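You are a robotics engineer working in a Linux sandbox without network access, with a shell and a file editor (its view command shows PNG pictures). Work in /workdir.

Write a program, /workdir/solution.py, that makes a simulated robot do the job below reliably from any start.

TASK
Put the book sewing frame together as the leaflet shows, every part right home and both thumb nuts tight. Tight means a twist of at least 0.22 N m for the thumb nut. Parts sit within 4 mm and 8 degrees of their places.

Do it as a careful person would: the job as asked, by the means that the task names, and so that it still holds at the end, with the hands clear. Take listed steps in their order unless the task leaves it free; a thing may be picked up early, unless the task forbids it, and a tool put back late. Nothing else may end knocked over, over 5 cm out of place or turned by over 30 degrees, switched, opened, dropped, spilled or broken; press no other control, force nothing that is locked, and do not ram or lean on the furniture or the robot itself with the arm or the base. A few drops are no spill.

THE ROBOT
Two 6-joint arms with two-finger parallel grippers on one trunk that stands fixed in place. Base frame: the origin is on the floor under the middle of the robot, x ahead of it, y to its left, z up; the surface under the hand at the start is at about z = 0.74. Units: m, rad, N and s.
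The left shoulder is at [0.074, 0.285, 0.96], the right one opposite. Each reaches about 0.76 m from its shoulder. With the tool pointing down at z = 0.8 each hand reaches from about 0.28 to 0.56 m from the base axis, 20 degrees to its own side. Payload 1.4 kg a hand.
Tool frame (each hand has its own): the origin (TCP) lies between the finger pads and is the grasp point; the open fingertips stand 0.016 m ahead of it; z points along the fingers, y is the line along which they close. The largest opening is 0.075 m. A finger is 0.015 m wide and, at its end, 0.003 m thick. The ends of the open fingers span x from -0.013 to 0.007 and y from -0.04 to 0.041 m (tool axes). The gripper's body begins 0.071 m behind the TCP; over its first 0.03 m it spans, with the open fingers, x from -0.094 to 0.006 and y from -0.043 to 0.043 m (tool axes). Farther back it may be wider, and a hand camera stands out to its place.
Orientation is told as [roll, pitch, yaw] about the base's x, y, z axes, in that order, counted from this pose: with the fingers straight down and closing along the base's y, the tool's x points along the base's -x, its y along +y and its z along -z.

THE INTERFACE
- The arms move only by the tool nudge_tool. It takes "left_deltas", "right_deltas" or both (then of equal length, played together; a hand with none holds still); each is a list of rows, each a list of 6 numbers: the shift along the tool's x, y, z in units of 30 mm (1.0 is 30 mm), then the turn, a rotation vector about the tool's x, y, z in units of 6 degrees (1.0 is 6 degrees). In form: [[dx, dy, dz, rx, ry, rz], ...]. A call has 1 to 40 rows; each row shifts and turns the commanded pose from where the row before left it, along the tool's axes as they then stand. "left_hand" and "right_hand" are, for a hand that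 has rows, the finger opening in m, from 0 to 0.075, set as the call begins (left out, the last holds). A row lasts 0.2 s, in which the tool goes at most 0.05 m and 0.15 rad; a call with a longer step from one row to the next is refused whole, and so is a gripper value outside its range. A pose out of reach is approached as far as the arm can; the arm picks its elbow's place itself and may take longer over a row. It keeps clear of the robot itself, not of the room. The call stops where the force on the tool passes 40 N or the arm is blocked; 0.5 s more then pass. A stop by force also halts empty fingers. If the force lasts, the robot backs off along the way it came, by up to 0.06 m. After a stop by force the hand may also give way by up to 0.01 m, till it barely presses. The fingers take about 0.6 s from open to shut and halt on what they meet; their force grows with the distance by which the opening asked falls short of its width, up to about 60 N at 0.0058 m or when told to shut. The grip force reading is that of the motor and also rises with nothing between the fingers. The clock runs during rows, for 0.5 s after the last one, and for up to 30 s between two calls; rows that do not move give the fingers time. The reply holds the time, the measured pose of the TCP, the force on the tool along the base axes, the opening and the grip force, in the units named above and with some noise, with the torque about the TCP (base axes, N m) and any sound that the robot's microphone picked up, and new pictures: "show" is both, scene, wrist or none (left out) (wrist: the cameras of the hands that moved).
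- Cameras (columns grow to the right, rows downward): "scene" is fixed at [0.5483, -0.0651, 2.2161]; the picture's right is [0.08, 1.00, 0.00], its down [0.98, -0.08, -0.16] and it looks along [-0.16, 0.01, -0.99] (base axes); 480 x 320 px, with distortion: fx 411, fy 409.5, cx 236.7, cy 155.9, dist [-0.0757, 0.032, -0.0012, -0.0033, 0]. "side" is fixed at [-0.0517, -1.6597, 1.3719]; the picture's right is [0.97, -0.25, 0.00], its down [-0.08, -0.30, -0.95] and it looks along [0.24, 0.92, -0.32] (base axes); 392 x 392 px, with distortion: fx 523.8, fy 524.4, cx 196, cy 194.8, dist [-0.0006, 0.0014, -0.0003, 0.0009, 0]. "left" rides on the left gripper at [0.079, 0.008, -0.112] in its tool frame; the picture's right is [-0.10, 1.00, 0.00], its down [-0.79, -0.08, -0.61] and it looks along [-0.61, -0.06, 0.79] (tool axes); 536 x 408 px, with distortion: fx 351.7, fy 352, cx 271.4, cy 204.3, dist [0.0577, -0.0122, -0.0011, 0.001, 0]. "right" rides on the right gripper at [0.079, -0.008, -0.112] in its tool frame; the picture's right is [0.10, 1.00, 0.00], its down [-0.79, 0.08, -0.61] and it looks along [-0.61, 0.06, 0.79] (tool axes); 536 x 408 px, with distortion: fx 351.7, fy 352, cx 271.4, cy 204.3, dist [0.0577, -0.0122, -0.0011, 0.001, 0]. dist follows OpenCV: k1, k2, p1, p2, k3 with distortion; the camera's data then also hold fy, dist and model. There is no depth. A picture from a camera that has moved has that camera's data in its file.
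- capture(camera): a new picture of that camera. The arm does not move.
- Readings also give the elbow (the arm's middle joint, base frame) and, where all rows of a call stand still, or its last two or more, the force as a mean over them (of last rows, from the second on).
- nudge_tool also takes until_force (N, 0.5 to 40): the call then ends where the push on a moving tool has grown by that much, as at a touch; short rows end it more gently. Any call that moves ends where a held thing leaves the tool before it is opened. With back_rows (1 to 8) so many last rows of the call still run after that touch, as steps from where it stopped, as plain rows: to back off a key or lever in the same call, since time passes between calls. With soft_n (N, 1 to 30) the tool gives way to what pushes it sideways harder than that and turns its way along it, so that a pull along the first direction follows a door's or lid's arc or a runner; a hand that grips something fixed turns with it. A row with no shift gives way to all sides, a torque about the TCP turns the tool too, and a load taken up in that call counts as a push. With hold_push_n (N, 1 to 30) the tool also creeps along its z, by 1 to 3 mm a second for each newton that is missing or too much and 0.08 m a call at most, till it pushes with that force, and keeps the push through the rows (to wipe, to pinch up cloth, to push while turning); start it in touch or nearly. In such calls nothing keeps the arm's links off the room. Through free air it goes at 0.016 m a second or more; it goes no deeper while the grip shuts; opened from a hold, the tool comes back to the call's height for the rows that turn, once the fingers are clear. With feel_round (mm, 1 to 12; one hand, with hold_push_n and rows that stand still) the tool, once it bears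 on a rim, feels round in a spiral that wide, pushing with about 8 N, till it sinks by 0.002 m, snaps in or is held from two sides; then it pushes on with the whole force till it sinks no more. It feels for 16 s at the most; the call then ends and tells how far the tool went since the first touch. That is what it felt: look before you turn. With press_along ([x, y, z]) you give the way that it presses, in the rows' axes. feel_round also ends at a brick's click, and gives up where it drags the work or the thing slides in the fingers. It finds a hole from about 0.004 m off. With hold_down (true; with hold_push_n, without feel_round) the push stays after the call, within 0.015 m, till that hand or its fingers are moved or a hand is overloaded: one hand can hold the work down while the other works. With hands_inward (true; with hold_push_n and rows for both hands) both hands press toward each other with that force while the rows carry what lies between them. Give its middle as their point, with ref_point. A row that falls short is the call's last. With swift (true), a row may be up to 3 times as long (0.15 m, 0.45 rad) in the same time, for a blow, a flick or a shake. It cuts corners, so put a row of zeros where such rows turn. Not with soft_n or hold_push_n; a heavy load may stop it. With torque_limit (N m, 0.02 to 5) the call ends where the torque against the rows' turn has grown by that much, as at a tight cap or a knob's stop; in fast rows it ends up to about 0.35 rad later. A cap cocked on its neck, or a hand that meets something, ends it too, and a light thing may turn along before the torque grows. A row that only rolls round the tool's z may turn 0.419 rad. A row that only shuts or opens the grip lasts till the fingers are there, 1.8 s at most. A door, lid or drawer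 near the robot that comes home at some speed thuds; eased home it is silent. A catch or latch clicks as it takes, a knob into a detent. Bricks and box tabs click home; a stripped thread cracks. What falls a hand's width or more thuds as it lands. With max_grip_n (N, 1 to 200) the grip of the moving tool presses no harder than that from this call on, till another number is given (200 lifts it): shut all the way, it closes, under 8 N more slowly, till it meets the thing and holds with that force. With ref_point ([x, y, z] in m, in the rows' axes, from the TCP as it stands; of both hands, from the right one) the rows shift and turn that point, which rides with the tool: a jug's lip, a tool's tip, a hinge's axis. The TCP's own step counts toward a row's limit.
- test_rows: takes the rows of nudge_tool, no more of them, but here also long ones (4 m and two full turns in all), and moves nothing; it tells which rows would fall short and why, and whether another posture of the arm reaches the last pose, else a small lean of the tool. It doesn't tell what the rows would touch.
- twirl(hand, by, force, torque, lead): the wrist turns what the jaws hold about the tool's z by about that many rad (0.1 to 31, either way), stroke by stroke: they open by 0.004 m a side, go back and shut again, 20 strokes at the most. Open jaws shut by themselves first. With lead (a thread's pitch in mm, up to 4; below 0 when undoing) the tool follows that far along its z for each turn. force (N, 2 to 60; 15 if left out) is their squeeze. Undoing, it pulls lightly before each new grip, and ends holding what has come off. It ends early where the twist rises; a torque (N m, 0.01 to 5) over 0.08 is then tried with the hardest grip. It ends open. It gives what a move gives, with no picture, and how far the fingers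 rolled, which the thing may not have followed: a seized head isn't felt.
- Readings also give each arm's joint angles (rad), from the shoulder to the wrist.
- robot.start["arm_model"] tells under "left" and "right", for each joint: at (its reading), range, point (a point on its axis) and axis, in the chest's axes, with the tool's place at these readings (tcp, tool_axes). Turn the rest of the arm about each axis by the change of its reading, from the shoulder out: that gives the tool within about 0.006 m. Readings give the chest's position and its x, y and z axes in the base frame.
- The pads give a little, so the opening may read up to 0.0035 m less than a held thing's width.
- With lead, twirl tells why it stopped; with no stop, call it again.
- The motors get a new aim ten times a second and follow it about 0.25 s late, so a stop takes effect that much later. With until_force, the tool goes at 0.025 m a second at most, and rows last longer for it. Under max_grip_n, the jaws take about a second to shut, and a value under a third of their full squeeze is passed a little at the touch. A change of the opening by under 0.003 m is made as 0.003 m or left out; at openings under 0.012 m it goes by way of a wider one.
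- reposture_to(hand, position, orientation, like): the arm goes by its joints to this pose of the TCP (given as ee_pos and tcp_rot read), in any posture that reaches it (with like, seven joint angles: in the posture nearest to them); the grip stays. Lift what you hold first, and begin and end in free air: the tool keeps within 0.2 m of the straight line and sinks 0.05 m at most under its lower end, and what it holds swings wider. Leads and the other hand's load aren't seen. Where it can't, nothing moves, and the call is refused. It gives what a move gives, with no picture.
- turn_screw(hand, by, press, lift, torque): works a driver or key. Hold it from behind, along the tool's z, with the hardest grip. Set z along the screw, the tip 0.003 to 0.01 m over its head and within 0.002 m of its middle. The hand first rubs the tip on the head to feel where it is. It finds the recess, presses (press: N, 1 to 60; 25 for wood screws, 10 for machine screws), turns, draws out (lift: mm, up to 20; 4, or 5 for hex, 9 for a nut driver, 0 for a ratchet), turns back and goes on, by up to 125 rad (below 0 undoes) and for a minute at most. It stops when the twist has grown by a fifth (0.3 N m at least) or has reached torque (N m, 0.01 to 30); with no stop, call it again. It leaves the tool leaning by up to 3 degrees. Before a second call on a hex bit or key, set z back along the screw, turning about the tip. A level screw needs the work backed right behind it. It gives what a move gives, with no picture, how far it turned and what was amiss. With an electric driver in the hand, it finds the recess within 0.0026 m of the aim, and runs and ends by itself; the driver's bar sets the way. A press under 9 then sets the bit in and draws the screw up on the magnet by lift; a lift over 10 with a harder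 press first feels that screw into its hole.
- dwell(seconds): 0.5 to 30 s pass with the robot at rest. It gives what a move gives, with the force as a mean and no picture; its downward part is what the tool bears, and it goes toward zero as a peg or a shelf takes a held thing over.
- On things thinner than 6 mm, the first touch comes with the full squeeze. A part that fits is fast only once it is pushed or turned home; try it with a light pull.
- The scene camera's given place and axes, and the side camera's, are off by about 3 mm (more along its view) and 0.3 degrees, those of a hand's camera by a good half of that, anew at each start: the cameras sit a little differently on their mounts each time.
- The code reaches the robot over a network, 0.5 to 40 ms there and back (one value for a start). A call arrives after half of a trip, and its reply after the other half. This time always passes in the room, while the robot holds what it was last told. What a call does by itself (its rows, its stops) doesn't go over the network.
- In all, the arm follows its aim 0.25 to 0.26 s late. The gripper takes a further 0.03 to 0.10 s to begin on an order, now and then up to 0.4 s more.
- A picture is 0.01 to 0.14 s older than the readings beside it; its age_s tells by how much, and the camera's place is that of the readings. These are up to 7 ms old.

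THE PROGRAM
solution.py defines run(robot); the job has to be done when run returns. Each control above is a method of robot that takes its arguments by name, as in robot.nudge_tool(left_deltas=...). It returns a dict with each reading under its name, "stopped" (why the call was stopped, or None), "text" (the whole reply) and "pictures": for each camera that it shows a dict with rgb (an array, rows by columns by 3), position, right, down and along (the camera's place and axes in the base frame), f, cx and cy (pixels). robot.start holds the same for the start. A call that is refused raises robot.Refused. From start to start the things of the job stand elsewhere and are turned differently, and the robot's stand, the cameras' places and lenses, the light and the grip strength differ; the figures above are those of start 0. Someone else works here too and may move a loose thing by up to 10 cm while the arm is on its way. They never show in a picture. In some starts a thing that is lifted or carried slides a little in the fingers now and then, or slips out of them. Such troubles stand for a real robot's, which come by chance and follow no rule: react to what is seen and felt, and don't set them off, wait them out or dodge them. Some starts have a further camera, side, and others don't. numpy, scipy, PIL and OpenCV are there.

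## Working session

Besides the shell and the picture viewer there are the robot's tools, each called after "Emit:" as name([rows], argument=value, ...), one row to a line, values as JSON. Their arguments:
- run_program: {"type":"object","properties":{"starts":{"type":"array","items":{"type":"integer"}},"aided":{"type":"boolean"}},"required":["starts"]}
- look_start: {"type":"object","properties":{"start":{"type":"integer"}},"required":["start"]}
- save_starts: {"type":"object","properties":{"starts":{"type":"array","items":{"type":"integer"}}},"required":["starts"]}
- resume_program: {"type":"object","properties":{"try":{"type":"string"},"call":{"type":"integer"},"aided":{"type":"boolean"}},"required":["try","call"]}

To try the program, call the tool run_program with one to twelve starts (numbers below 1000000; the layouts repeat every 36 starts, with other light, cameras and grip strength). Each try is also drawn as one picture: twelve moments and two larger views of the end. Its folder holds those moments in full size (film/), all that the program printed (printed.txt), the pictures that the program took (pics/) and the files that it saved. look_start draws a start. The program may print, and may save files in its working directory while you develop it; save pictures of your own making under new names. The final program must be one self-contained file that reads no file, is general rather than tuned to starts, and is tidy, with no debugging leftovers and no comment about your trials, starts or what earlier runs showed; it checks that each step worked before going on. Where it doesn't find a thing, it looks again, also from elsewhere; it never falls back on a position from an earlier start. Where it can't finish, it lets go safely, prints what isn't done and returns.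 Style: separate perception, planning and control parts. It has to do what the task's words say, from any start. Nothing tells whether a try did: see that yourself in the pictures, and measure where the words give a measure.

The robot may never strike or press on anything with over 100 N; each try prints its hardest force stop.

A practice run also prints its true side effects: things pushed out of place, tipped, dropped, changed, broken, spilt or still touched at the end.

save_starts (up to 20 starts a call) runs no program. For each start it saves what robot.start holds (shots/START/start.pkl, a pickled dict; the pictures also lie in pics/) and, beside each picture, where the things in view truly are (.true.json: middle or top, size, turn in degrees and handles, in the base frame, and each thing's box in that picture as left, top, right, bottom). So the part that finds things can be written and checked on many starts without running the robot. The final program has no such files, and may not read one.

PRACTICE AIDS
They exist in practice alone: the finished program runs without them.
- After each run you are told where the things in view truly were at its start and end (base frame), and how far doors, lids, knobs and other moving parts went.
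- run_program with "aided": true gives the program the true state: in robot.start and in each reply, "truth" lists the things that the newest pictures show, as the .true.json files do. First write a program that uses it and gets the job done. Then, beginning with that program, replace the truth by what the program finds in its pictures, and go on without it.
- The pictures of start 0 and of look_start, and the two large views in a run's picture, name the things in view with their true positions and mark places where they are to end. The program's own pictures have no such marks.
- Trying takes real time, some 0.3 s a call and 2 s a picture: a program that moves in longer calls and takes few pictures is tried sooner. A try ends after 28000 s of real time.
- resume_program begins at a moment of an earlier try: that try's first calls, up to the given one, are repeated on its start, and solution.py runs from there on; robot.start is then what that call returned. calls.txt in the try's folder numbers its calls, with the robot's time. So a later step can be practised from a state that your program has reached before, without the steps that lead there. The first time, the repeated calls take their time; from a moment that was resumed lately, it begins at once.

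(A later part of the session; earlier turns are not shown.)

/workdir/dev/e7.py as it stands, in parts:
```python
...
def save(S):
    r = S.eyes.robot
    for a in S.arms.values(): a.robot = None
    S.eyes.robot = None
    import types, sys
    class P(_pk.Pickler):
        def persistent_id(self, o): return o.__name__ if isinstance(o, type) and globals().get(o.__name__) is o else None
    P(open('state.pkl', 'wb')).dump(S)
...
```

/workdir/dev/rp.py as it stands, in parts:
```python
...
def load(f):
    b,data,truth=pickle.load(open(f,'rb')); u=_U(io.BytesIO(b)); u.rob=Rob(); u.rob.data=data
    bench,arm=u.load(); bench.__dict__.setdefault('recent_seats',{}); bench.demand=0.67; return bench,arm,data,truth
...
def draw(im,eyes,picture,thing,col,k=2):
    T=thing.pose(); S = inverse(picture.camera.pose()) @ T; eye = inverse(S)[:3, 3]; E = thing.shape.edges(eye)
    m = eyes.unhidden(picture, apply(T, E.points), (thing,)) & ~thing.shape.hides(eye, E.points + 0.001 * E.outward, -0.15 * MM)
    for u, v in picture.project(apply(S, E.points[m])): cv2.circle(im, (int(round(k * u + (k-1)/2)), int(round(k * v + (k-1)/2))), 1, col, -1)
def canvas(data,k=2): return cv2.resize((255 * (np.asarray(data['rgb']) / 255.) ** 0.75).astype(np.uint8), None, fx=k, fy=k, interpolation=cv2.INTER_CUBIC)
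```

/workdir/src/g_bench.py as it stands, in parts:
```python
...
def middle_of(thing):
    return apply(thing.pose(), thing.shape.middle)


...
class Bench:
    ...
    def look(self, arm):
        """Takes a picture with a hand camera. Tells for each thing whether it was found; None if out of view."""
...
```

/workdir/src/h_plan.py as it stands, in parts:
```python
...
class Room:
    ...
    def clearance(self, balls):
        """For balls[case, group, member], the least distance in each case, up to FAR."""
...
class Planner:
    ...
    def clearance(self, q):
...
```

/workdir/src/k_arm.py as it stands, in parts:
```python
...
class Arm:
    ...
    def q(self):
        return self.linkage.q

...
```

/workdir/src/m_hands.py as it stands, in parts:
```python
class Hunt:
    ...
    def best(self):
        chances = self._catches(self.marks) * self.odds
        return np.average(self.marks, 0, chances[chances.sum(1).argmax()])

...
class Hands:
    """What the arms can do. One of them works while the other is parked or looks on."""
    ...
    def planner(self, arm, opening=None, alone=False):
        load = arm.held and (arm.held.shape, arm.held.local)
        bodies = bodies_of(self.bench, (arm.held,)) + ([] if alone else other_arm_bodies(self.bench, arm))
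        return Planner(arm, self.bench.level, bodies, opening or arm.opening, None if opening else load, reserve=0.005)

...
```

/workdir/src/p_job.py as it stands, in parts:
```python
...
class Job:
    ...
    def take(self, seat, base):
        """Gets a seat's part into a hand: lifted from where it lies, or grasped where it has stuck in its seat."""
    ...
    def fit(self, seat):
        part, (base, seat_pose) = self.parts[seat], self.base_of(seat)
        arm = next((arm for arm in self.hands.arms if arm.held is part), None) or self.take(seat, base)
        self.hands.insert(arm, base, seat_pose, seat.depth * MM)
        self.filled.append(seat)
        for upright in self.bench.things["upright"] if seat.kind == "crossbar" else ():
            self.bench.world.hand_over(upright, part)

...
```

```bash
cd /workdir; cat src/h_plan.py
```

```text
# ======================================================================================================
# Planning
# ======================================================================================================

LOWEST_JOINTS = np.array([-1.9, -0.9, 0.47, -1.46, -1.4, -1.98])
HIGHEST_JOINTS = np.array([1.9, 1.95, 2.72, 1.49, 1.4, 1.98])
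EASY_JOINTS = np.array([[-1.5, -0.5, 1.5, -1.1, -0.3, -1.4], [1.5, 1.6, 2.4, 1.2, 0.3, 1.4]])
TRUNK = Shape(BLACK, 1000).box((0, 0, 830), (326, 860, 126)).cylinder(130, 0, 860).cylinder(80, 860, 1700)

# Beyond which distance things do not matter, and what the fingertips are allowed over the surface that a part lies on.
FAR, BRUSH = 0.04, 0.003


class Room:
    """Tells how far groups of balls are from a set of bodies, each a shape with its pose."""

    def __init__(self, bodies):
        solids = [(placed @ pose(solid.centre), *solid[1:]) for shape, placed in bodies for solid in shape.solids]
        placed, self.half, self.round = (np.array(column) for column in zip(*solids))
        self.back = inverse(placed)

    @staticmethod
    def _distance(points, half, is_round):
        x, y, z = np.moveaxis(abs(points), -1, 0)
        x, y = np.where(is_round, np.sqrt(x * x + y * y), x), np.where(is_round, 0, y)
        x, y, z = x - half[..., 0], y - half[..., 1], z - half[..., 2]
        return np.sqrt(sum(np.maximum(d, 0) ** 2 for d in (x, y, z))) + np.minimum(np.maximum(np.maximum(x, y), z), 0)

    def clearance(self, balls):
        """For balls[case, group, member], the least distance in each case, up to FAR."""
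        middles = balls[..., :3].mean(2)
        radii = (norm(balls[..., :3] - middles[:, :, None]) + balls[..., 3]).max(2)
        rough = self._distance(apply(self.back, middles.reshape(-1, 3)), self.half[:, None], self.round[:, None])
        rough = rough.reshape(-1, *radii.shape)
        solid, case, group = np.nonzero(rough - radii < np.minimum((rough + radii).min((0, 2)), FAR)[:, None])
        near, least = balls[case, group], np.full(len(balls), FAR)
        fine = self._distance(apply(self.back[solid], near[..., :3]), self.half[solid, None], self.round[solid, None])
        np.minimum.at(least, case, (fine - near[..., 3]).min(1))
        return least


def shape_balls(shape, placed):
    points = apply(placed, shape.surface[np.linspace(0, len(shape.surface) - 1, 84).astype(int)])
    points = points[np.argsort(points[:, np.ptp(points, axis=0).argmax()])]
    return np.column_stack([points, np.zeros(84)]).reshape(-1, 14, 4)


def way_length(a, b):
    return norm((b - a) * [0.45, 0.4, 0.35, 0.25, 0.2, 0.14])


class Planner:
    """Postures and paths for one arm among the given bodies, with its fingers so far open and maybe a load."""

    def __init__(self, arm, level, bodies, opening, load=None, reserve=0.08):
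        self.arm, self.level, self.reserve = arm, level, reserve
        self.room, self.trunk = Room([(TRUNK, np.eye(4))] + bodies), Room([(TRUNK, np.eye(4))])
        self.bare = hand_balls(opening)
        self.hand = np.concatenate([self.bare, shape_balls(*load)]) if load else self.bare

    def joints(self, tools):
        q = self.arm.linkage.joints(tools)
        return np.where(((q > LOWEST_JOINTS) & (q < HIGHEST_JOINTS)).all(-1, keepdims=True), q, np.nan)

    def strain(self, tools):
        """How awkward the postures for these tool poses are; infinite at the joints' limits."""
        q = self.arm.linkage.joints(tools)
        low, high = EASY_JOINTS
        beyond = np.maximum((low - q) / (low - LOWEST_JOINTS), (q - high) / (HIGHEST_JOINTS - high)).clip(0)
        troubled = sum(1.2 * np.exp(-(norm(q - posture) / 0.35) ** 2) for posture in self.arm.shunned)
        return np.where((beyond < 1 - self.reserve).all(-1), beyond ** 2 @ [1, 1, 3.5, 1, 1, 1] + troubled, np.inf)

    def clearance(self, q):
        hand = placed_balls(self.arm.linkage.tool(q), self.hand)
        limbs = arm_balls(self.arm.kinematics, q)
        balls = np.concatenate([hand, limbs[:, None]], 1)
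        as_read = placed_balls(self.arm.kinematics.tool(q), self.bare[:-1])
        few = hand[:, :, 10, None]
        own = norm(few[..., :3] - limbs[:, None, :4, :3]) - few[..., 3] - limbs[:, None, :4, 3]
        return np.min([self.room.clearance(balls), (balls[..., 2] - balls[..., 3]).min((1, 2)) - self.level + BRUSH,
                       1.3 * (self.trunk.clearance(as_read) - 0.006), own.min((1, 2)) - 0.01], 0)

    def crowding(self, tools):
        """How tight it gets for tools[case, stage]; infinite where the arm would touch something."""
        gaps = self.clearance(self.arm.linkage.joints(tools.reshape(-1, 4, 4))).reshape(tools.shape[:2])
        tightness = (np.maximum(1 - gaps / 0.01, 0) ** 2).mean(1)
        return np.where(gaps.min(1) > 0.03 * self.reserve - 0.001, tightness, np.inf)

    def cheapest(self, tools, costs, roughly=False):
        """The cost and the index of the best of tools[case, stage]; roughly, by the postures alone."""
        costs = costs + self.strain(tools).mean(1)
        if roughly:
            return costs.min(), costs.argmin()
        order, best = np.argsort(costs), (np.inf, 0)
        for first in range(0, len(order), 16):
            some = order[first:first + 16]
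            some = some[costs[some] < best[0]]
            if not len(some):
                break
            best = min(best, *zip(costs[some] + self.crowding(tools[some]), some))
        return best

    def route(self, end):
        """Postures, one for each row, on a free way from where the arm is to the end; None if there is none."""
        ways = (self._way(np.array([self.arm.q, end]), margin) for margin in (0.022, 0.012, 0.005, 0))
        return next((self._paced(way) for way in ways if way), None)

    def _way(self, ends, margin):
        gaps = np.maximum(self.clearance(ends), [-0.03, -0.002])

        def joined(a, b):
            path = np.linspace(a, b, math.ceil(way_length(a, b) / 0.008) + 2)[1:]
            need = (gaps - 0.0015 + 0.12 * way_length(path[:, None], ends)).min(1).clip(max=margin)
            return all((self.clearance(path[k::4]) >= need[k::4]).all() for k in range(min(4, len(path))))

        if joined(*ends):
            return list(ends)
        outs = [[[q]] + [[q, up] for up in self._raised(q) if joined(q, up)] for q in ends]
        pairs = sorted(itertools.product(*outs), key=lambda pair: self._total(pair[0] + pair[1][::-1]))
        return next((a + b[::-1] for a, b in pairs[1:] if joined(a[-1], b[-1])), None) or self._explore(outs, joined)

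    @staticmethod
    def _total(way):
        return sum(map(way_length, way, way[1:]))

    def _raised(self, q):
        """Postures above and behind the given one."""
        tool = self.arm.linkage.tool(q)
        back, aside = -tool[:3, 2], np.cross(tool[:3, 1], Z)
        shifts = np.array([0.025 * Z, 0.06 * Z, 0.13 * Z, 0.03 * back, 0.08 * back,
                           0.02 * Z - 0.08 * aside, 0.04 * (aside + Z)])
        options = [option for option in self.joints(pose(shifts) @ tool) if np.isfinite(option).all()]
        return options + [np.clip(q - [0, lift, -bend, 0, 0, 0], LOWEST_JOINTS, HIGHEST_JOINTS)
                          for lift, bend in ((0.25, 0), (0.5, 0.1), (0.9, 0.3))]

    def _explore(self, trees, joined):
        """Grows random trees from both ends till they meet, and then cuts the corners."""
        chance = np.random.default_rng(0)
        ends = np.array([tree[0][0] for tree in trees])
        low = np.maximum(ends.min(0) - [0.4, 1.0, 0.6, 0.8, 0.6, 0.6], LOWEST_JOINTS)
        high = np.minimum(ends.max(0) + [0.4, 0.1, 0.6, 0.4, 0.6, 0.6], HIGHEST_JOINTS)
        for turn in range(400):
            mine, theirs, aim = trees[turn % 2], trees[1 - turn % 2], chance.uniform(low, high)
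            branch = mine[way_length(np.array([b[-1] for b in mine]), aim).argmin()]
            q = branch[-1] + (aim - branch[-1]) * min(1, chance.uniform(0.03, 0.15) / way_length(branch[-1], aim))
            if not joined(branch[-1], q):
                continue
            mine.append(branch + [q])
            other = theirs[way_length(np.array([b[-1] for b in theirs]), q).argmin()]
            if joined(q, other[-1]):
                way, kept = (mine[-1] + other[::-1])[::1 - 2 * (turn % 2)], [0]
                while kept[-1] < len(way) - 1:
                    k = kept[-1]
                    kept.append(next(n for n in range(len(way) - 1, k, -1) if n == k + 1 or joined(way[k], way[n])))
                return [way[k] for k in kept]
        return None

    def _paced(self, way):
        """Spaces the rows of a way: short ones near things and toward its end."""
        path = np.vstack([way[0]] + [np.linspace(a, b, math.ceil(way_length(a, b) / 0.006) + 2)[1:]
                                     for a, b in zip(way, way[1:])])
        steps = way_length(path[:-1], path[1:])
        pace = np.clip(1.4 * minimum_filter1d(self.clearance(path[1:]), 7), 0.012, 0.05)
        pace = np.minimum(pace, 0.004 + 0.8 * np.cumsum(steps[::-1])[::-1])
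        times = np.concatenate([[0], np.cumsum(steps / pace + 1e-9)])
        rows = np.linspace(0, times[-1], math.ceil(times[-1]) + 1)[1:]
        return np.column_stack([np.interp(rows, times, joint) for joint in path.T])


# ------------------------------------------------------------------------------------------------------
# Taking parts from one place to another
# ------------------------------------------------------------------------------------------------------

Transfer = namedtuple("Transfer", "cost arm grip grasp goal")
NO_TRANSFER = Transfer(np.inf, None, None, None, None)
APPROACH = 0.045
LIFT = 0.03
OVERHEAD = 0.022
LENS = np.array([79, 0, -112]) * MM
PAD_TIP, PAD_MIDLINE = np.array([-0.5, 0, 15]) * MM, unit([-0.35, 0, -1])


def grasps(kind, grip, placed, step=0.12):
    """Tool poses, in a part's frame, for taking it as it lies, and a cost for each."""
    lines, up = np.vstack([grip.lines, np.negative(grip.lines)]), placed[2, :3]
    lines = lines[abs(lines @ up) < (0.4 if grip.stretch else 0.27)]
    if grip.stretch is None:
        lines = np.vstack([unit(lines + np.outer(lean - lines @ up, up)) for lean in (0, -0.14, 0.14, -0.28, 0.28)])
    options = list(itertools.product(lines, np.arange(-0.72, 0.93, step), grip.holds))
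    if not options:
        return np.zeros((0, 4, 4)), np.zeros(0)
    lines, tilts, holds = (np.array(column) for column in zip(*options))
    ahead = unit(np.cross(lines, up))
    axes = np.stack([ahead, lines, np.cross(ahead, lines)], -1) @ rot_y(-tilts) @ FINGERS_DOWN
    rise = up @ axes
    corners = np.vstack([FINGER_END, FINGER_KNEE]) + Y * grip.opening / 2 - PAD_TIP
    lowest = (rise @ np.vstack([corners, corners * [1, -1, 1]]).T).min(1)
    height = holds * MM @ up - (KINDS[kind].shape.surface @ up).min()
    below = np.minimum(0.009, np.maximum(height - 0.0025, 0.8 * height))
    spots = PAD_TIP + PAD_MIDLINE * ((below + lowest) / (rise @ PAD_MIDLINE))[:, None]
    tools, costs = pose(holds * MM, axes) @ pose(-spots), 14 * (lines @ up) ** 2 + (holds[:, 0] / 60) ** 2
    if grip.stretch is None:
        return tools[spots[:, 2] < 0.018], (costs + grip.risk + 2 * lines[:, 2] ** 4)[spots[:, 2] < 0.018]
    bearing = holds[:, None] * [MM, MM, 0] + (np.arange(*grip.stretch)[:, None] + 0.5) * MM * Z
    x, _, z = np.moveaxis(apply(inverse(tools), bearing), -1, 0) / MM
    covered = ((x < 5.5) & (z < 14) & (x > 0.83 * z - 18.5)).sum(1)
    sole_out_of_view = np.maximum((inverse(tools)[:, :3, 3] - LENS) @ [1, 0, 0.25], 0) * (up[2] > -0.5)
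    return tools[covered >= 5], (costs + 2 / np.maximum(covered, 1) + 20 * sole_out_of_view)[covered >= 5]


def staged(tools, rises, backs):
    """For each tool pose, the same raised and the same drawn back along the fingers."""
    return np.stack([pose(rise * Z) @ tools for rise in rises] + [tools @ pose(-back * Z) for back in backs], -3)


def plan_placing(planner, tools, costs, goals, depth, roughly=False):
    """The cost, the grasp and the goal with which a part is best set down, or slid down by a depth."""
    placings = (goals[:, None] @ tools).reshape(-1, 4, 4)
    costs = np.tile(costs, len(goals)) + 0.6 * (placings[:, 2, 0] + 0.25) ** 2
    able = np.flatnonzero(placings[:, 2, 2] < -3 * planner.reserve)
    if not len(able):
        return np.inf, None, None
    short = pose(min(0.009, depth / 4) * Z) @ placings[able]
    cost, k = planner.cheapest(staged(short, (0, depth + OVERHEAD), (0.025,)), costs[able], roughly)
    return cost, tools[able[k] % len(tools)], goals[able[k] // len(tools)]


class Pickings:
    """The ways in which the arms can take a part as it is placed among some bodies."""

    def __init__(self, bench, kind, placed, bodies, any_grip=False):
        self.level, self.ways = bench.level, []
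        middle = apply(placed, KINDS[kind].shape.middle)
        if bench.floor(middle) > max(bench.level, middle[2] - 0.008):
            bodies = [(shape, pose(-BRUSH * Z) @ body) for shape, body in bodies]
        for grip in KINDS[kind].grips[:None if any_grip else 1]:
            tools, costs = grasps(kind, grip, placed, 0.12 if abs(placed[2, 2]) > 0.9 and len(grip.lines) > 1 else 0.04)
            stages = staged(placed @ tools, (0, LIFT), (APPROACH / 2, APPROACH))
            for arm in bench.arms.values():
                planner = Planner(arm, self.level, bodies, grip.opening)
                total = costs + planner.strain(stages).mean(1)
                able = total < 2 + min((way[-1].min() for way in self.ways if way[1] is not grip), default=np.inf)
                if able.any():
                    total[able] += planner.crowding(stages[able])
                    able &= np.isfinite(total)
                if able.any():
                    self.ways.append((planner, grip, tools[able], total[able]))

    def transfer(self, goals, depth=0.0, bodies=None, roughly=False):
        """The best way to one of the goals, maybe among other bodies than at the start."""
        options = [NO_TRANSFER]
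        for planner, grip, tools, costs in self.ways:
            planner = Planner(planner.arm, self.level, bodies, grip.opening) if bodies else planner
            cost, grasp, goal = plan_placing(planner, tools, costs, goals, depth, roughly)
            options.append(Transfer(cost, planner.arm, grip, grasp, goal))
        return min(options, key=lambda option: option.cost)
```

```bash
cd /workdir; cat src/g_bench.py
```

```text
# ------------------------------------------------------------------------------------------------------
# Keeping track of the things on the table
# ------------------------------------------------------------------------------------------------------

TABLE_LEVEL = 0.74
FURNITURE = ("bed", "stand")
HALF_TURN = pose(axes=rot_z(math.pi))

# The share of a thing's edges that has to be found in a picture: at first, and at the least.
CLEAR_MATCH, FAIR_MATCH = 0.67, 0.55

# How far a part may be off in its seat, in its own axes, and may shift in the fingers at a touch, in the tool's.
SEATED_PLAY = {"anchor": spread((0.5, 0.5, 0.1), (2, 0.3, 1.5)), "upright": spread((0.4, 0.4, 0.1), (0.2, 0.2, 1)),
               "collar": spread((0.3, 0.3, 0.1), 0), "crossbar": spread((0.5, 0.5, 0.1), (0.2, 0.1, 0.2)),
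               "nut": spread((0.3, 0.3, 0.1), (1, 1, 15)), "hanger": spread((0.5, 0.5, 0.1), (0.5, 0.5, 2))}
SWAY = {"upright": spread(0, (1, 1, 0.5)), "crossbar": spread((1.5, 0, 0), (1, 0, 0.5))}
IN_HAND_PLAY = spread((0.3, 0.05, 0.3), (0.1, 1.5, 0.1))

# How an upright may stand that has fallen into its hole.
COCKED = [pose(0.008 * Z, rot(0.2 * rot_z(k * math.pi / 4) @ X)) for k in range(8)] + [pose(0.008 * Z)]

Haunt = namedtuple("Haunt", "part base placed")


def resting(kind, tilt, spin=0):
    """A thing's pose as it lies on the plane z = 0."""
    axes = rot_x(tilt * DEG) @ rot_z(spin * DEG)
    return pose(-(KINDS[kind].shape.surface @ axes[2]).min() * Z, axes)


def upset(kind, placed):
    """Whether a part lies otherwise than in the first of its rests."""
    ups = (resting(kind, *KINDS[kind].rests[0]) @ KINDS[kind].symmetries)[:, 2, :3]
    return (ups @ placed[2, :3]).max() < 0.95


def rolled(placed, spins):
    """The poses of a hanger that lies at the same place with its blade rolled up by each of these angles in degrees."""
    floor = apply(placed, KINDS["hanger"].shape.surface)[:, 2].min()
    under = pose([*placed[:2, 3], floor], rot_z(math.atan2(placed[0, 2], -placed[1, 2])))
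    return [under @ resting("hanger", 76.8 + abs(rot_z(spin * DEG)[0]) @ [2.3, 9.3, 0], spin) for spin in spins]


def level_frame(thing):
    """The base's axes at a thing's middle, in the thing's own frame."""
    return pose(thing.shape.middle, thing.pose()[:3, :3].T)


def middle_of(thing):
    return apply(thing.pose(), thing.shape.middle)


def sight_range(shape):
    return 0.38 + 2 * shape.radius


class Bench:
    """The things on the table, as far as the pictures have shown them."""

    def __init__(self, world, arms, eyes):
        self.world, self.arms, self.eyes = world, arms, eyes
        self.things = {kind: [Node(world, kind, spec.shape) for _ in range(spec.count)] for kind, spec in KINDS.items()}
        self.bed = self.things["bed"][0]
        self.level, self.outline, self.leaflet = TABLE_LEVEL, None, None
        self.unread = self.things["bed"] + self.things["stand"]
        self.demand = CLEAR_MATCH
        self.recent_seats = {}

    def knows(self, thing):
        return thing in self.world.things

    def lose(self, thing):
        if self.knows(thing):
            self.world.hand_over(thing, None)
            self.world.things.remove(thing)

    def haunts(self):
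        """Where lost parts may stand: in a seat that they left or were bound for or, an upright, where it fell."""
        haunts = [Haunt(part, base, base.pose() @ local) for part, seats in self.recent_seats.items()
                  for base, local in seats.items()]
        for part in () if self.unread else self.things["upright"]:
            standing = pose(middle_of(part), rot_z(heading(part.local)))
            haunts.append(Haunt(part, None, self.settled(part.shape, standing)))
        return [haunt for haunt in haunts if not self.knows(haunt.part)]

    def take_up(self, part, arm, grip):
        """Notes that a part is in a hand, whose fingers have centred it between them."""
        self.world.hand_over(part, arm.hand)
        arm.held, arm.hold, tool = part, grip, inverse(part.local)
        self.world.loosen(part, spread((0.6, 3, 0.6), 0 if grip.stretch else 8), tool)
        self.world.loosen(part, spread(0, (2.5, 2.5, 2.5 if part.pose()[2, 2] > 0.9 else 7)), pose(tool[:3, 3]))
        points = (np.outer(grip.stretch, Z) if grip.stretch else np.array(grip.holds)) * MM
        if len(grip.lines) == 1:
            points = np.vstack([points, points[0] + 0.02 * np.cross(Z, grip.lines[0])])
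        rows = np.hstack([np.tile(tool[:3, 1], (len(points), 1)), np.cross(points, tool[:3, 1])])
        self.world.constrain(part, arm.hand, rows, -apply(part.local, points)[:, 1], 0.25 * MM)

    def missing(self):
        """The kinds of which something has yet to be found."""
        waiting = [kind for kind, _ in stand_load(1)] if self.unread else []
        return [kind for kind in KINDS if kind not in waiting and not all(map(self.knows, self.things[kind]))]

    def inset(self, points):
        """How far points lie inside the table's outline."""
        inward = unit(np.roll(self.outline, -1, 0) - self.outline) @ [[0, 1], [-1, 0]]
        return (points[..., :2] @ inward.T - (self.outline * inward).sum(1)).min(-1)

    def floor(self, points):
        """The level of what lies under points, well inside its edges."""
        levels = np.full(np.shape(points)[:-1], self.level)
        for thing in filter(self.knows, self.things["bed"] + self.things["stand"]):
            half = thing.shape.solids[0].half
            levels += 2 * half[2] * (abs(apply(inverse(thing.pose()), points)) < half - 0.003)[..., :2].all(-1)
        return levels[()]

    def settled(self, shape, placed):
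        """Where a thing comes to rest that sinks from a level pose, and tips along its length if it meets an edge."""
        def rise(points):
            return (self.floor(points) - points[..., 2]).max(-1)

        points, length = apply(placed, shape.surface), placed[:3, np.ptp(shape.surface, axis=0).argmax()]
        turn = np.eye(4)
        if np.ptp(self.floor(points)):
            tips = np.linspace(-1, 1, 61)[:, None]
            tilts = Rotation.from_rotvec(tips * abs(tips) * np.cross(length, Z))
            turns = turned_about(points.mean(0), tilts.as_matrix())
            turn = turns[rise(apply(turns, points[::len(points) // 100 | 1])).argmin()]
        return pose(rise(apply(turn, points)) * Z) @ turn @ placed

    def overlook(self):
        """Finds the table and the large things with the scene camera. Returns places where something else lies."""
        search = Search(self, self.eyes.take("scene"))
        if self.outline is None:
            self.outline = search.table()
            self.leaflet = search.leaflet()
        for kind in ("bed", "stand", "crossbar"):
            for thing in search.discover(kind):
                self.world.loosen(thing, spread((3, 3, 0), (0, 0, 1.2)))
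        sizes = ["nut"] + ["upright"] * ("upright" in self.missing())
        return [place for kind in sizes for _, place in search.blobs(kind)]

    def look(self, arm):
        """Takes a picture with a hand camera. Tells for each thing whether it was found; None if out of view."""
        picture = self.eyes.take(arm.side)
        eye = picture.camera.pose()[:3, 3]
        near = [thing for thing in self.world.things if norm(middle_of(thing) - eye) < sight_range(thing.shape)]
        seen = {thing: self._follow(picture, thing) for thing in sorted(near, key=lambda thing: -thing.shape.radius)}
        for thing in filter(seen.get, self.unread[:]):
            (self._read_bed if thing is self.bed else self._read_stand)(picture, thing)
        for haunt in self.haunts():
            if not self.knows(haunt.part) and self._try_haunt(picture, *haunt):
                seen[haunt.part] = True
        for kind in self.missing():
            seen.update((thing, True) for thing in Search(self, picture).discover(kind))
        return seen

    def _follow(self, picture, thing):
        """Corrects the world by a thing's edges, searching wider where they do not fit. Tells whether it was found."""
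        match = self.eyes.fit(picture, thing).best()
        if match is None:
            return None
        if match.share < 0.75:
            kept = self.world.covariance.copy()
            self._unsettle(thing)
            self.world.loosen(picture.camera.parent, spread(1.5, 0.4) * (not picture.placed))
            wider = self.eyes.fit(picture, thing).best(least=25)
            demand = CLEAR_MATCH if thing.parent is None and thing.name not in FURNITURE else FAIR_MATCH
            if wider and wider.share > max(demand, match.share + 0.1) and wider.score > match.score + 8:
                match = wider
            else:
                self.world.covariance = kept
        if match.share > 0.5:
            self.world.absorb(thing, picture.camera, match)
            picture.placed |= match.count > 60 and thing.parent is not picture.camera.parent
        if 0.5 < match.share < 0.9 and thing.name == "crossbar" and thing.parent is not self.bed:
            self._seek_lengthwise(picture, thing)
        return bool(match.share > 0.5)

    def _seek_lengthwise(self, picture, bar):
        """Tries the crossbar at other places along its length, where its edges and slots fit nearly as well."""
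        start, doubt, options = bar.local, self.world.doubt(bar, picture.camera) + spread((7, 0, 0), 0), [(0, 0)]
        for shift in np.arange(-6, 7) * 0.018:
            bar.local = start @ pose(shift * X)
            if match := self.eyes.fit(picture, bar, doubt).best():
                shift += match.twist[0]
                options.append((match.score, 0) if abs(shift) < 0.003 else (match.score - 8, shift))
        _, shift = max(options)
        bar.local = start @ pose(shift * X)
        self.world.loosen(bar, spread((3 * bool(shift), 0, 0), 0))

    def _try_haunt(self, picture, part, base, placed):
        """Tells whether a part stands at a haunt; in a seat, it may have stuck on its way down."""
        def suppose(offset):
            if base:
                play = SEATED_PLAY[part.name] + spread((0, 0, 3), 1 + 400 * offset[2, 3])
                self.world.put(part, base, inverse(base.pose()) @ placed @ offset, play)
            else:
                self.world.put(part, None, placed, spread((7, 7, 0), (0, 0, 8)))
            return self.eyes.fit(picture, part).best(least=35)

        former = part.local
        for offset in [np.eye(4), *COCKED][:None if base and part.name == "upright" else 1]:
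            if (match := suppose(offset)) and match.share > self.demand:
                self.world.absorb(part, picture.camera, match)
                return True
        self.lose(part)
        part.local = former
        return False

    def _unsettle(self, thing):
        """Allows that a thing has slid on the table or in the fingers, or that it has swayed in its seat."""
        if thing.parent is None:
            self.world.loosen(thing, spread((6, 6, 0), (0, 0, min(10, 0.4 / thing.shape.radius))), level_frame(thing))
            self.world.loosen(thing, spread(3, 3) * (thing.name == "upright"), level_frame(thing))
        elif thing.parent.shape is None:
            self.world.loosen(thing, spread((5, 0.3, 8), (0.5, 10, 0.5)), inverse(thing.local))
        else:
            self.world.loosen(thing, SEATED_PLAY[thing.name])
            self.sway((thing, thing.parent), 1.2)

    def sway(self, things, degrees):
        """Allows that the uprights or the crossbar among these things have tipped about the tenons."""
        for thing in things:
            if thing.name in SWAY and thing.parent and thing.parent.shape:
                up, level = thing.pose()[2, :3], thing.pose()[2, 3]
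                self.world.loosen(thing, SWAY[thing.name] * degrees ** 2, pose((self.level + 0.02 - level) * up))

    def _read_bed(self, picture, bed):
        """Finds out along which side of the bed its slots are."""
        plain, bed.shape, scores = bed.shape, bed_shape(), []
        for _ in range(2):
            match = self.eyes.fit(picture, bed).best()
            scores.append(match.score if match else 0)
            self.world.relabel(bed, HALF_TURN)
        if scores[1] > scores[0]:
            self.world.relabel(bed, HALF_TURN)
        if abs(scores[0] - scores[1]) > 20:
            self.unread.remove(bed)
        else:
            bed.shape = plain

    def _read_stand(self, picture, stand):
        """Finds out which way round a stand is, and so where its parts are."""
        def load(turn, outer):
            parts = []
            for kind, local in stand_load(outer):
                parts.append(next(part for part in self.things[kind] if not self.knows(part)))
                self.world.put(parts[-1], stand, turn @ local, SEATED_PLAY[kind] + spread((0.5, 0.5, 0), 0))
            return parts

        options = []
        for form in itertools.product(KINDS["stand"].symmetries, (1, -1)):
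            parts = load(*form)
            matches = [self.eyes.fit(picture, part).best() for part in parts]
            options.append((sum(match.share for match in matches if match), form))
            for part in parts:
                self.lose(part)
                part.local = np.eye(4)
        (second, _), (best, form) = sorted(options, key=lambda option: option[0])[-2:]
        if best > max(1.5, second + 0.7):
            self.unread.remove(stand)
            self.world.relabel(stand, form[0])
            stand.shape = stand_shape(form[1])
            for part in load(np.eye(4), form[1]):
                self.recent_seats[part] = {stand: part.local}
                self._follow(picture, part)
```

```bash
cd /workdir; cat dev/mont.py | head -20; python - <<'E'
from PIL import Image
ims=[Image.open(f'/workdir/runs/042_start166/d03{k}_right.jpg') for k in (4,5,6)]
print(ims[0].size)
W=sum(i.size[0] for i in ims)
M=Image.new('RGB',(W,ims[0].size[1]))
x=0
for i in ims: M.paste(i,(x,0)); x+=i.size[0]
M.thumbnail((1900,900)); M.save('/workdir/v/a.png')
E
```

```text
import sys,glob
from PIL import Image, ImageDraw
def mont(fs,out='/workdir/v/a.png',cols=3,crop=None,scale=1,rot=True):
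    ims=[]
    for f in fs:
        im=Image.open(f).convert('RGB')
        if crop: im=im.crop(crop)
        if rot: im=im.rotate(180)
        if scale!=1: im=im.resize((int(im.width*scale),int(im.height*scale)),Image.BICUBIC)
        ImageDraw.Draw(im).text((2,2),f.split('/')[-1][:-4],fill=(255,255,0))
        ims.append(im)
    w=max(i.width for i in ims);h=max(i.height for i in ims)
    W=Image.new('RGB',(w*min(cols,len(ims)),h*((len(ims)+cols-1)//cols)))
    for i,im in enumerate(ims): W.paste(im,((i%cols)*w,(i//cols)*h))
    W.save(out)
(1072, 816)
```

View /workdir/v/a.png

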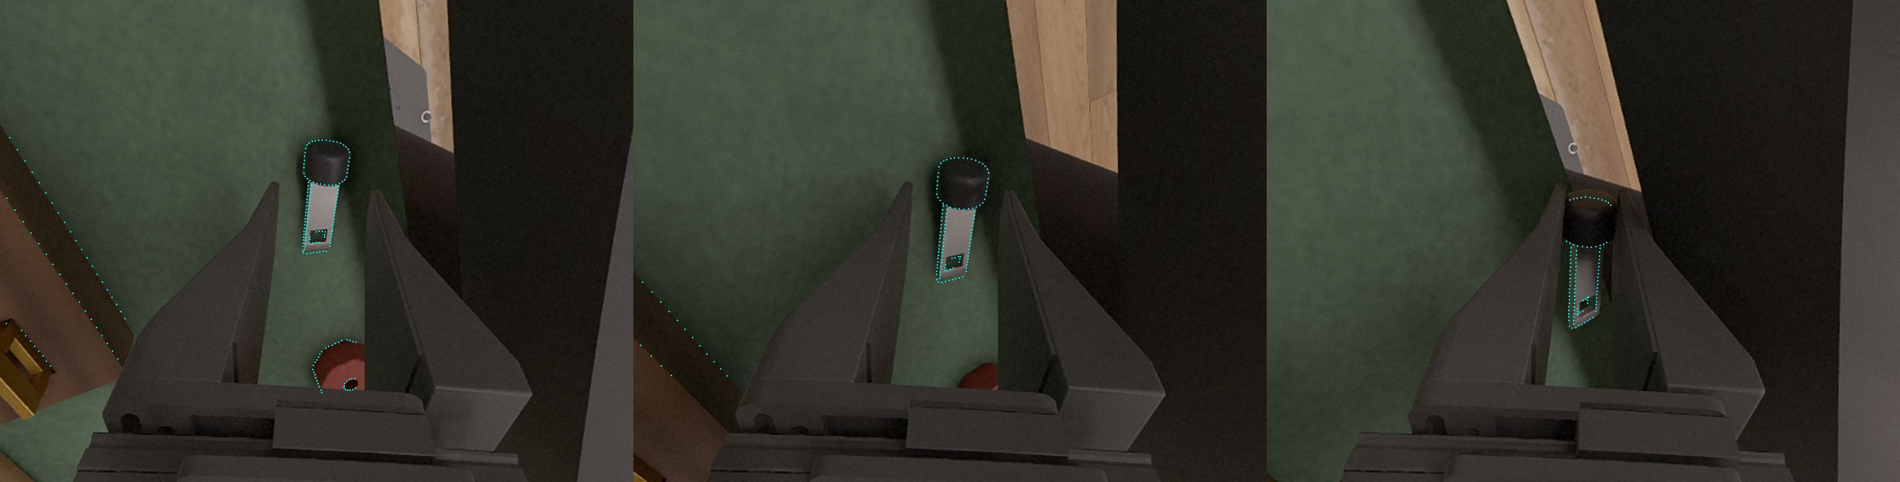

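```bash
cd /workdir; cat > dev/t37.py <<'E'
exec(open('/workdir/dev/rp.py').read())
bench,arm,data,truth=load('/workdir/runs/042_start166/l036.pkl')
part=arm.held
print('before',part.local[:3,3]*1000, middle_of(part)*1000, arm.q.round(2))
print([ (t['name'],np.round(t.get('middle',t.get('top')),4)*1000) for t in truth if 'hanger' in t['name']] if truth and isinstance(truth[0],dict) and 'name' in truth[0] else truth[:2])
pic=bench.eyes.take(arm.side)
m=bench.eyes.fit(pic,part).best(); print(m.share,m.count,m.score,m.twist*1000)
im=canvas(data,3); draw(im,bench.eyes,pic,part,(255,0,0),3)
print(bench.look(arm))
draw(im,bench.eyes,pic,part,(0,255,0),3)
from PIL import Image
Image.fromarray(im[400:950,600:1050]).resize((900,1100)).save('/workdir/v/a.png')
print('after',part.local[:3,3]*1000, middle_of(part)*1000)
hands=Hands(bench)
pl=hands.planner(arm)
print('clear',pl.clearance(arm.q[None])*1000, hands.planner(arm,arm.opening).clearance(arm.q[None])*1000)
E
python dev/t37.py; grep -n "^11[0-5]\b" runs/042_start166/calls.txt | cut -c1-200; sed -n 1,3p runs/042_start166/calls.txt | cut -c1-200
```

```text
before [-68.7   1.4 -11.7] [ 197.8 -209.6  784.8] [ 0.5  0.6  2.2  0.9 -0.2 -0.8]
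110:110 258.0 s nudge_tool
111:111 259.4 s nudge_tool
112:112 260.7 s nudge_tool
113:113 262.8 s nudge_tool
114:114 262.8 s capture
115:115 264.5 s nudge_tool
1 5.3 s nudge_tool
2 11.2 s nudge_tool
3 11.2 s captureTraceback (most recent call last):
  File "/workdir/dev/t37.py", line 5, in <module>
    print([ (t['name'],np.round(t.get('middle',t.get('top')),4)*1000) for t in truth if 'hanger' in t['name']] if truth and isinstance(truth[0],dict) and 'name' in truth[0] else truth[:2])
                       ~~~~~~~~^^^^^^^^^^^^^^^^^^^^^^^^^^^^^^^^
    return _wrapfunc(a, 'round', decimals=decimals, out=out)
    return _wrapit(obj, method, *args, **kwds)
    result = getattr(arr, method)(*args, **kwds)
TypeError: unsupported operand type(s) for *: 'NoneType' and 'float'
```

View /workdir/v/a.png

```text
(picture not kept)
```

```bash
cd /workdir; python - <<'E'
s=open('/workdir/dev/t37.py').read().split('\n')
s[4]="print([t for t in truth if 'hanger' in str(t)][:2])"
open('/workdir/dev/t37.py','w').write('\n'.join(s))
E
python dev/t37.py | cut -c1-700
```

```text
before [-68.7   1.4 -11.7] [ 197.8 -209.6  784.8] [ 0.5  0.6  2.2  0.9 -0.2 -0.8]
[{'name': 'tape hanger', 'centre': [0.203, 0.279, 0.747], 'size': [0.02, 0.02, 0.056], 'yaw': 3.0, 'tilt': 79, 'foot_top_z': [0.732, 0.762]}, {'name': 'tape hanger', 'centre': [0.258, 0.419, 0.747], 'size': [0.02, 0.02, 0.056], 'yaw': 156.0, 'tilt': 79, 'foot_top_z': [0.732, 0.762]}]
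0.2088952546993656 86 -2.5406429900416696 [ -4.5  -4.    0.  -66.   78.2 123.9]
{<__main__.Node object at 0x7f41ab6609e0>: None, <__main__.Node object at 0x7f41ab502750>: None, <__main__.Node object at 0x7f41ab501f50>: None, <__main__.Node object at 0x7f41ab6494f0>: None, <__main__.Node object at 0x7f41922b5bd0>: True, <__main__.Node object at 0x7f41ab058dd0>: None, <__main__.Node object at 0x7f41925dfe90>: None, <__main__.Node object at 0x7f419258b960>: None, <__main__.Node object at 0x7f41925c7930>: None, <__main__.Node object at 0x7f41ab685e10>: None}
after [-61.8   2.3  12.9] [ 180.5 -217.9  767.1]
clear [-10.5] [-10.5]
```

View /workdir/v/a.png

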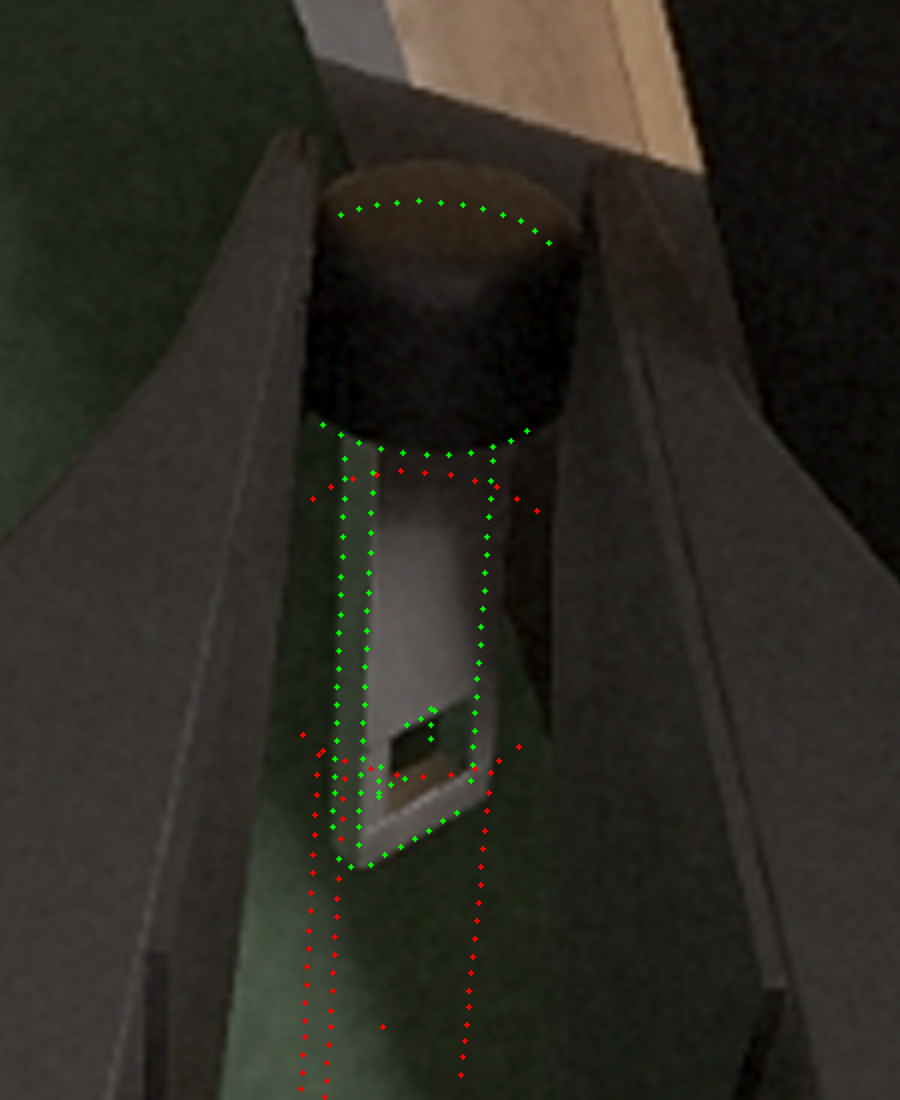

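```bash
cd /workdir; cat src/k_arm.py
```

```text
# ======================================================================================================
# Control
# ======================================================================================================

ROW_UNITS = np.array([0.03] * 3 + [6 * DEG] * 3)
STIFFNESS = np.array([80.0, 80, 80, 10, 10, 10])
SCATTER = np.array([2.0, 3.0, 4.5, 3.2, 2.3, 2.6]) * 1e-3


def read_tool(reply, side):
    turn = Rotation.from_euler("xyz", reply[side + "_tcp_rot"]).as_matrix()
    return pose(reply[side + "_ee_pos"], turn @ FINGERS_DOWN)


class Lag:
    """Learns how far each joint trails its aim: a bias, and friction against the way it goes."""

    DOUBT = np.array([[1, 3, 3, 3, 2, 1], [1.5, 4, 4, 3, 2, 2]]).T * 1e-3

    def __init__(self):
        self.parts = np.array([np.zeros(6), [6, 6.5, 15, 11, 11.7, 11.5]]).T * 1e-3
        self.covariance = self.DOUBT[:, :, None] ** 2 * np.eye(2)

    def lead(self, q, change):
        """How far past its goal each joint has to be aimed to make this change. Friction grows with the load."""
        upper, fore, wrist = np.cumsum(q[1:4])
        hand = math.sin(wrist) * (1 + math.cos(q[4])) / 2
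        loads = np.abs([0, 2.3 * (hand + 4 * math.sin(fore - 0.25) + 6.5 * math.sin(upper)), 0, 10 * hand, 0, 0])
        return self.parts[:, 0] + (self.parts[:, 1] + loads * 1e-3) * np.clip(change / 0.0005, -1, 1)

    def forget(self, distance):
        afresh = (0.7 * self.DOUBT[:, :, None]) ** 2 * np.eye(2)
        self.covariance += min(1.0, distance / 0.25) * (afresh - self.covariance)

    def learn(self, change, miss):
        for k in np.flatnonzero(abs(change) > 0.0005):
            row = np.array([1, np.sign(change[k])])
            cross = self.covariance[k] @ row
            gain = cross / (row @ cross + SCATTER[k] ** 2)
            self.parts[k] += gain * np.clip(miss[k], -0.012, 0.012)
            self.covariance[k] -= np.outer(gain, cross)


class Arm:
    """Drives one arm by its joints, aiming past each goal by the lag that the joint's friction takes up."""

    SLOP = spread(0.7, 0.2)

    def __init__(self, robot, world, side):
        self.robot, self.world, self.side = robot, world, side
        base = np.add(robot.start["chest position"], robot.start["arm_model"][side]["point"][0])
        self.kinematics = Kinematics([base[0], base[1], robot.start["chest position"][2]])
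        self.linkage = Linkage(world, self.kinematics)
        self.hand = world.put(Node(world, side), self.linkage, np.eye(4), self.SLOP)
        self.held, self.hold = None, None
        self.bound_for, self.shunned = None, []
        self.lag = Lag()
        self.command = read_tool(robot.start, side)
        self.aim = self.linkage.q = self.kinematics.joints(self.command)
        self.in_step = False
        self._read(robot.start)

    @property
    def q(self):
        return self.linkage.q

    def tool(self):
        return self.hand.pose()

    def spans(self, grip):
        """Whether the fingers stand as far apart as they would in a grip."""
        if grip.stretch is None:
            return 1.2 * MM < self.opening < grip.opening - 5 * MM
        return abs(self.opening + 1.3 * MM - grip.width) < 2.5 * MM

    def balls(self):
        return np.vstack([*placed_balls(self.tool(), hand_balls(self.opening)), arm_balls(self.kinematics, self.q)])

    def joints(self, tool):
        """The joint readings that put the hand at a pose near its present one."""
        tool = tool @ inverse(self.hand.local)
        q = self.linkage.joints(tool, self.linkage.leaning)
        if np.isnan(q).any():
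            raise Setback(f"the {self.side} arm does not reach")
        return self._past_play(q)

    def _past_play(self, q):
        leaning = np.clip(self.linkage.leaning + (q - self.q) / 0.0005, -1, 1)
        return np.clip(q + Linkage.PLAY * (leaning - self.linkage.leaning), LOWEST_JOINTS - 0.03, HIGHEST_JOINTS + 0.02)

    def _read(self, reply):
        q = self.kinematics.joints(read_tool(reply, self.side))
        moved = np.nan_to_num(q - self.q)
        self.linkage.leaning = np.clip(self.linkage.leaning + moved / np.maximum(Linkage.PLAY, 0.002), -1, 1)
        self.linkage.q = self.q + moved
        self.world.fade(self.hand, 0.96 * math.exp(-norm(moved) / 0.8), self.SLOP)
        self.opening = reply[self.side + "_width"]
        self.reply = reply

    def synchronise(self):
        """Gives the robot the commanded pose outright, since rows only tell it changes."""
        angles = Rotation.from_matrix(self.command[:3, :3] @ FINGERS_DOWN).as_euler("xyz")
        try:
            self._read(self.robot.reposture_to(hand=self.side, position=self.command[:3, 3].tolist(),
                                               orientation=angles.tolist()))
            self.in_step = True
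        except self.robot.Refused:
            pass

    def lose_step(self):
        self.aim, self.command, self.in_step = self.q, self.kinematics.tool(self.q), False

    def send(self, aims, still=0, opening=None, **options):
        """Plays joint aims, a row for each. Returns False where the robot ended the call early."""
        rows = []
        for aim in aims:
            aim = np.clip(aim, LOWEST_JOINTS - [0, 0, 0.1, 0.05, 0.08, 0.06], HIGHEST_JOINTS + 0.04)
            twist = twist_between(self.command, self.kinematics.tool(aim))
            count = math.ceil(max(norm(twist[:3]) / 0.045, norm(twist[3:]) / 0.14, 1e-6))
            for k in range(count):
                tool = self.kinematics.tool(self.aim + (aim - self.aim) * (k + 1) / count)
                rows.append((twist_between(self.command, tool) / ROW_UNITS).tolist())
                self.command = tool
            self.aim = aim
        rows += [[0.0] * 6] * still
        if opening is not None:
            options[self.side + "_hand"] = float(opening)
        for k in range(0, len(rows), 40):
            try:
                self._read(self.robot.nudge_tool(**{self.side + "_deltas": rows[k:k + 40]}, **options))
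            except self.robot.Refused as refusal:
                self.reply = {**self.reply, "stopped": str(refusal)}
            if self.reply["stopped"] or "out of reach" in self.reply["text"]:
                self.lose_step()
                return False
        return True

    def offset_for(self, point, force, torque=(0, 0, 0)):
        """How far the aim has to be shifted for the hand to exert a force and a torque at a point."""
        wrench = np.concatenate([force, torque + np.cross(point - self.tool()[:3, 3], force)])
        return self.kinematics.jacobian(self.q).T @ wrench / STIFFNESS

    def twist(self):
        """The clockwise torque of the hand: the mean of what the robot reckons and what the roll's lag tells."""
        by_lag = STIFFNESS[5] * (self.aim - self.q - self.lag.lead(self.q, 1))[5] / -self.tool()[2, 2]
        return (by_lag + self.reply[self.side + "_torque"][2]) / 2

    def follow(self, path, still=1, extra=0.0, learn=True, **options):
        """Moves through joint angles, a row for each."""
        changes = np.diff([self.q, *path], axis=0)
        aims = [q + self.lag.lead(q, change) + extra for q, change in zip(path, changes)]
        before = self.q
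        if not self.send(aims, still, **options):
            raise Setback(f"the {self.side} arm stopped: {self.reply['stopped'] or 'out of reach'}")
        self.lag.forget(way_length(before, self.q) + 0.003)
        if learn:
            self.lag.learn(changes[-1], path[-1] - self.q)

    def line(self, tool, step=0.008, **options):
        start = self.tool()
        twist = twist_between(start, tool)
        count = max(1, math.ceil(max(norm(twist[:3]) / step, norm(twist[3:]) / 0.1)))
        self.follow([self.joints(start @ from_twist(twist * (k + 1) / count)) for k in range(count)], **options)

    def effects(self, point):
        """How a point that rides with the hand shifts and turns with each joint."""
        return adjoint(pose(self.tool()[:3, 3] - point)) @ self.linkage.jacobian()

    def settle(self, tool, point, weights, tries=3):
        """Steps toward a pose by as few joints as will do, till the weighted miss of a point is under 1."""
        subsets = np.array(list(itertools.product((0, 1), repeat=6)))
        for _ in range(tries):
            now = self.tool()
            miss = weights @ np.concatenate([apply(tool, point) - apply(now, point), rot_vector(tool @ inverse(now))])
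            if norm(miss) < 1:
                return True
            effects = (weights @ self.effects(apply(now, point))) * subsets[:, None]
            changes = np.linalg.pinv(effects) @ miss * subsets
            left = norm((effects @ changes[..., None])[..., 0] - miss) ** 2
            left += 0.5 * ((effects * SCATTER) ** 2).sum((1, 2))
            self.follow([self._past_play(self.q + changes[1 + left[1:].argmin()])])
        return False

    def dip(self, point, depth):
        """Lowers a point by the shoulder alone, so that friction keeps the other joints just where they are."""
        change = -np.eye(6)[1] * depth / self.effects(point)[2, 1]
        self.follow([self.q + change * share for share in ((0.35, 0.7, 1) if depth > 0 else (1,))], learn=False)

    def grip(self, opening, still=3, **options):
        """Lets the joints go slack, and moves the fingers if an opening is given."""
        self.send([self.q + self.lag.lead(self.q, 0)], still, opening, **options)
```

```bash
cd /workdir; ls runs/042_start166 | grep -vE "^(d|l)[0-9]{3}"; ls dev; cat dev/build.sh; grep -n "def \|pickle.dump\|open(" dev/debug*.py 2>/dev/null | head -50
```

```text
calls.txt
film
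film.png
log.txt
pics
printed.txt
s01.pkl
s02.pkl
solution.py
table.pkl
build.sh
c1.pkl
c1.py
c2.py
c3.pkl
c3.py
c4.py
c5.py
c6.py
c7.py
cases_upright.pkl
crop.py
dbg.py
e1.py
e10r.py
e11r.py
e12r.py
e13r.py
e14r.py
e15.py
e16.py
e2.py
e3.py
e4.py
e5.py
e6.py
e7.py
e7r.py
e8r.py
e9r.py
ed.py
fallback_036.py
g1.py
g2.pkl
g2.py
g3.py
g4.py
g5.py
hcases.pkl
htrue.pkl
l.sh
land.py
lay.py
lib0.py
mall.sh
mh.sh
mock.py
mont.py
nip.py
p6.py
rp.py
s.sh
src_036
src_040
t1.py
t10.py
t11.py
t12.py
t13.py
t14.py
t15.py
t16.py
t17.py
t18.py
t19.py
t2.py
t20.py
t21.py
t22.py
t22a.py
t23.py
t24.py
t25.py
t25a.py
t26.py
t27.py
t28.py
t29.py
t3.py
t30.py
t31.py
t32.py
t33.py
t34.py
t35.py
t36.py
t37.py
t4.py
t5.py
t6.py
t7.py
t8.py
t9.py
tr.py
vis0.py
#!/bin/bash
# build.sh "debug args" -> debug build ; build.sh final -> plain
cd /workdir
if [ "$1" = final ]; then cat src/[a-p]_*.py > solution.py; else (cat src/[a-p]_*.py dev/dbg.py; echo "def run(robot): debug(robot, $1)") > solution.py; fi
python -c "import ast;ast.parse(open('/workdir/solution.py').read())"
```

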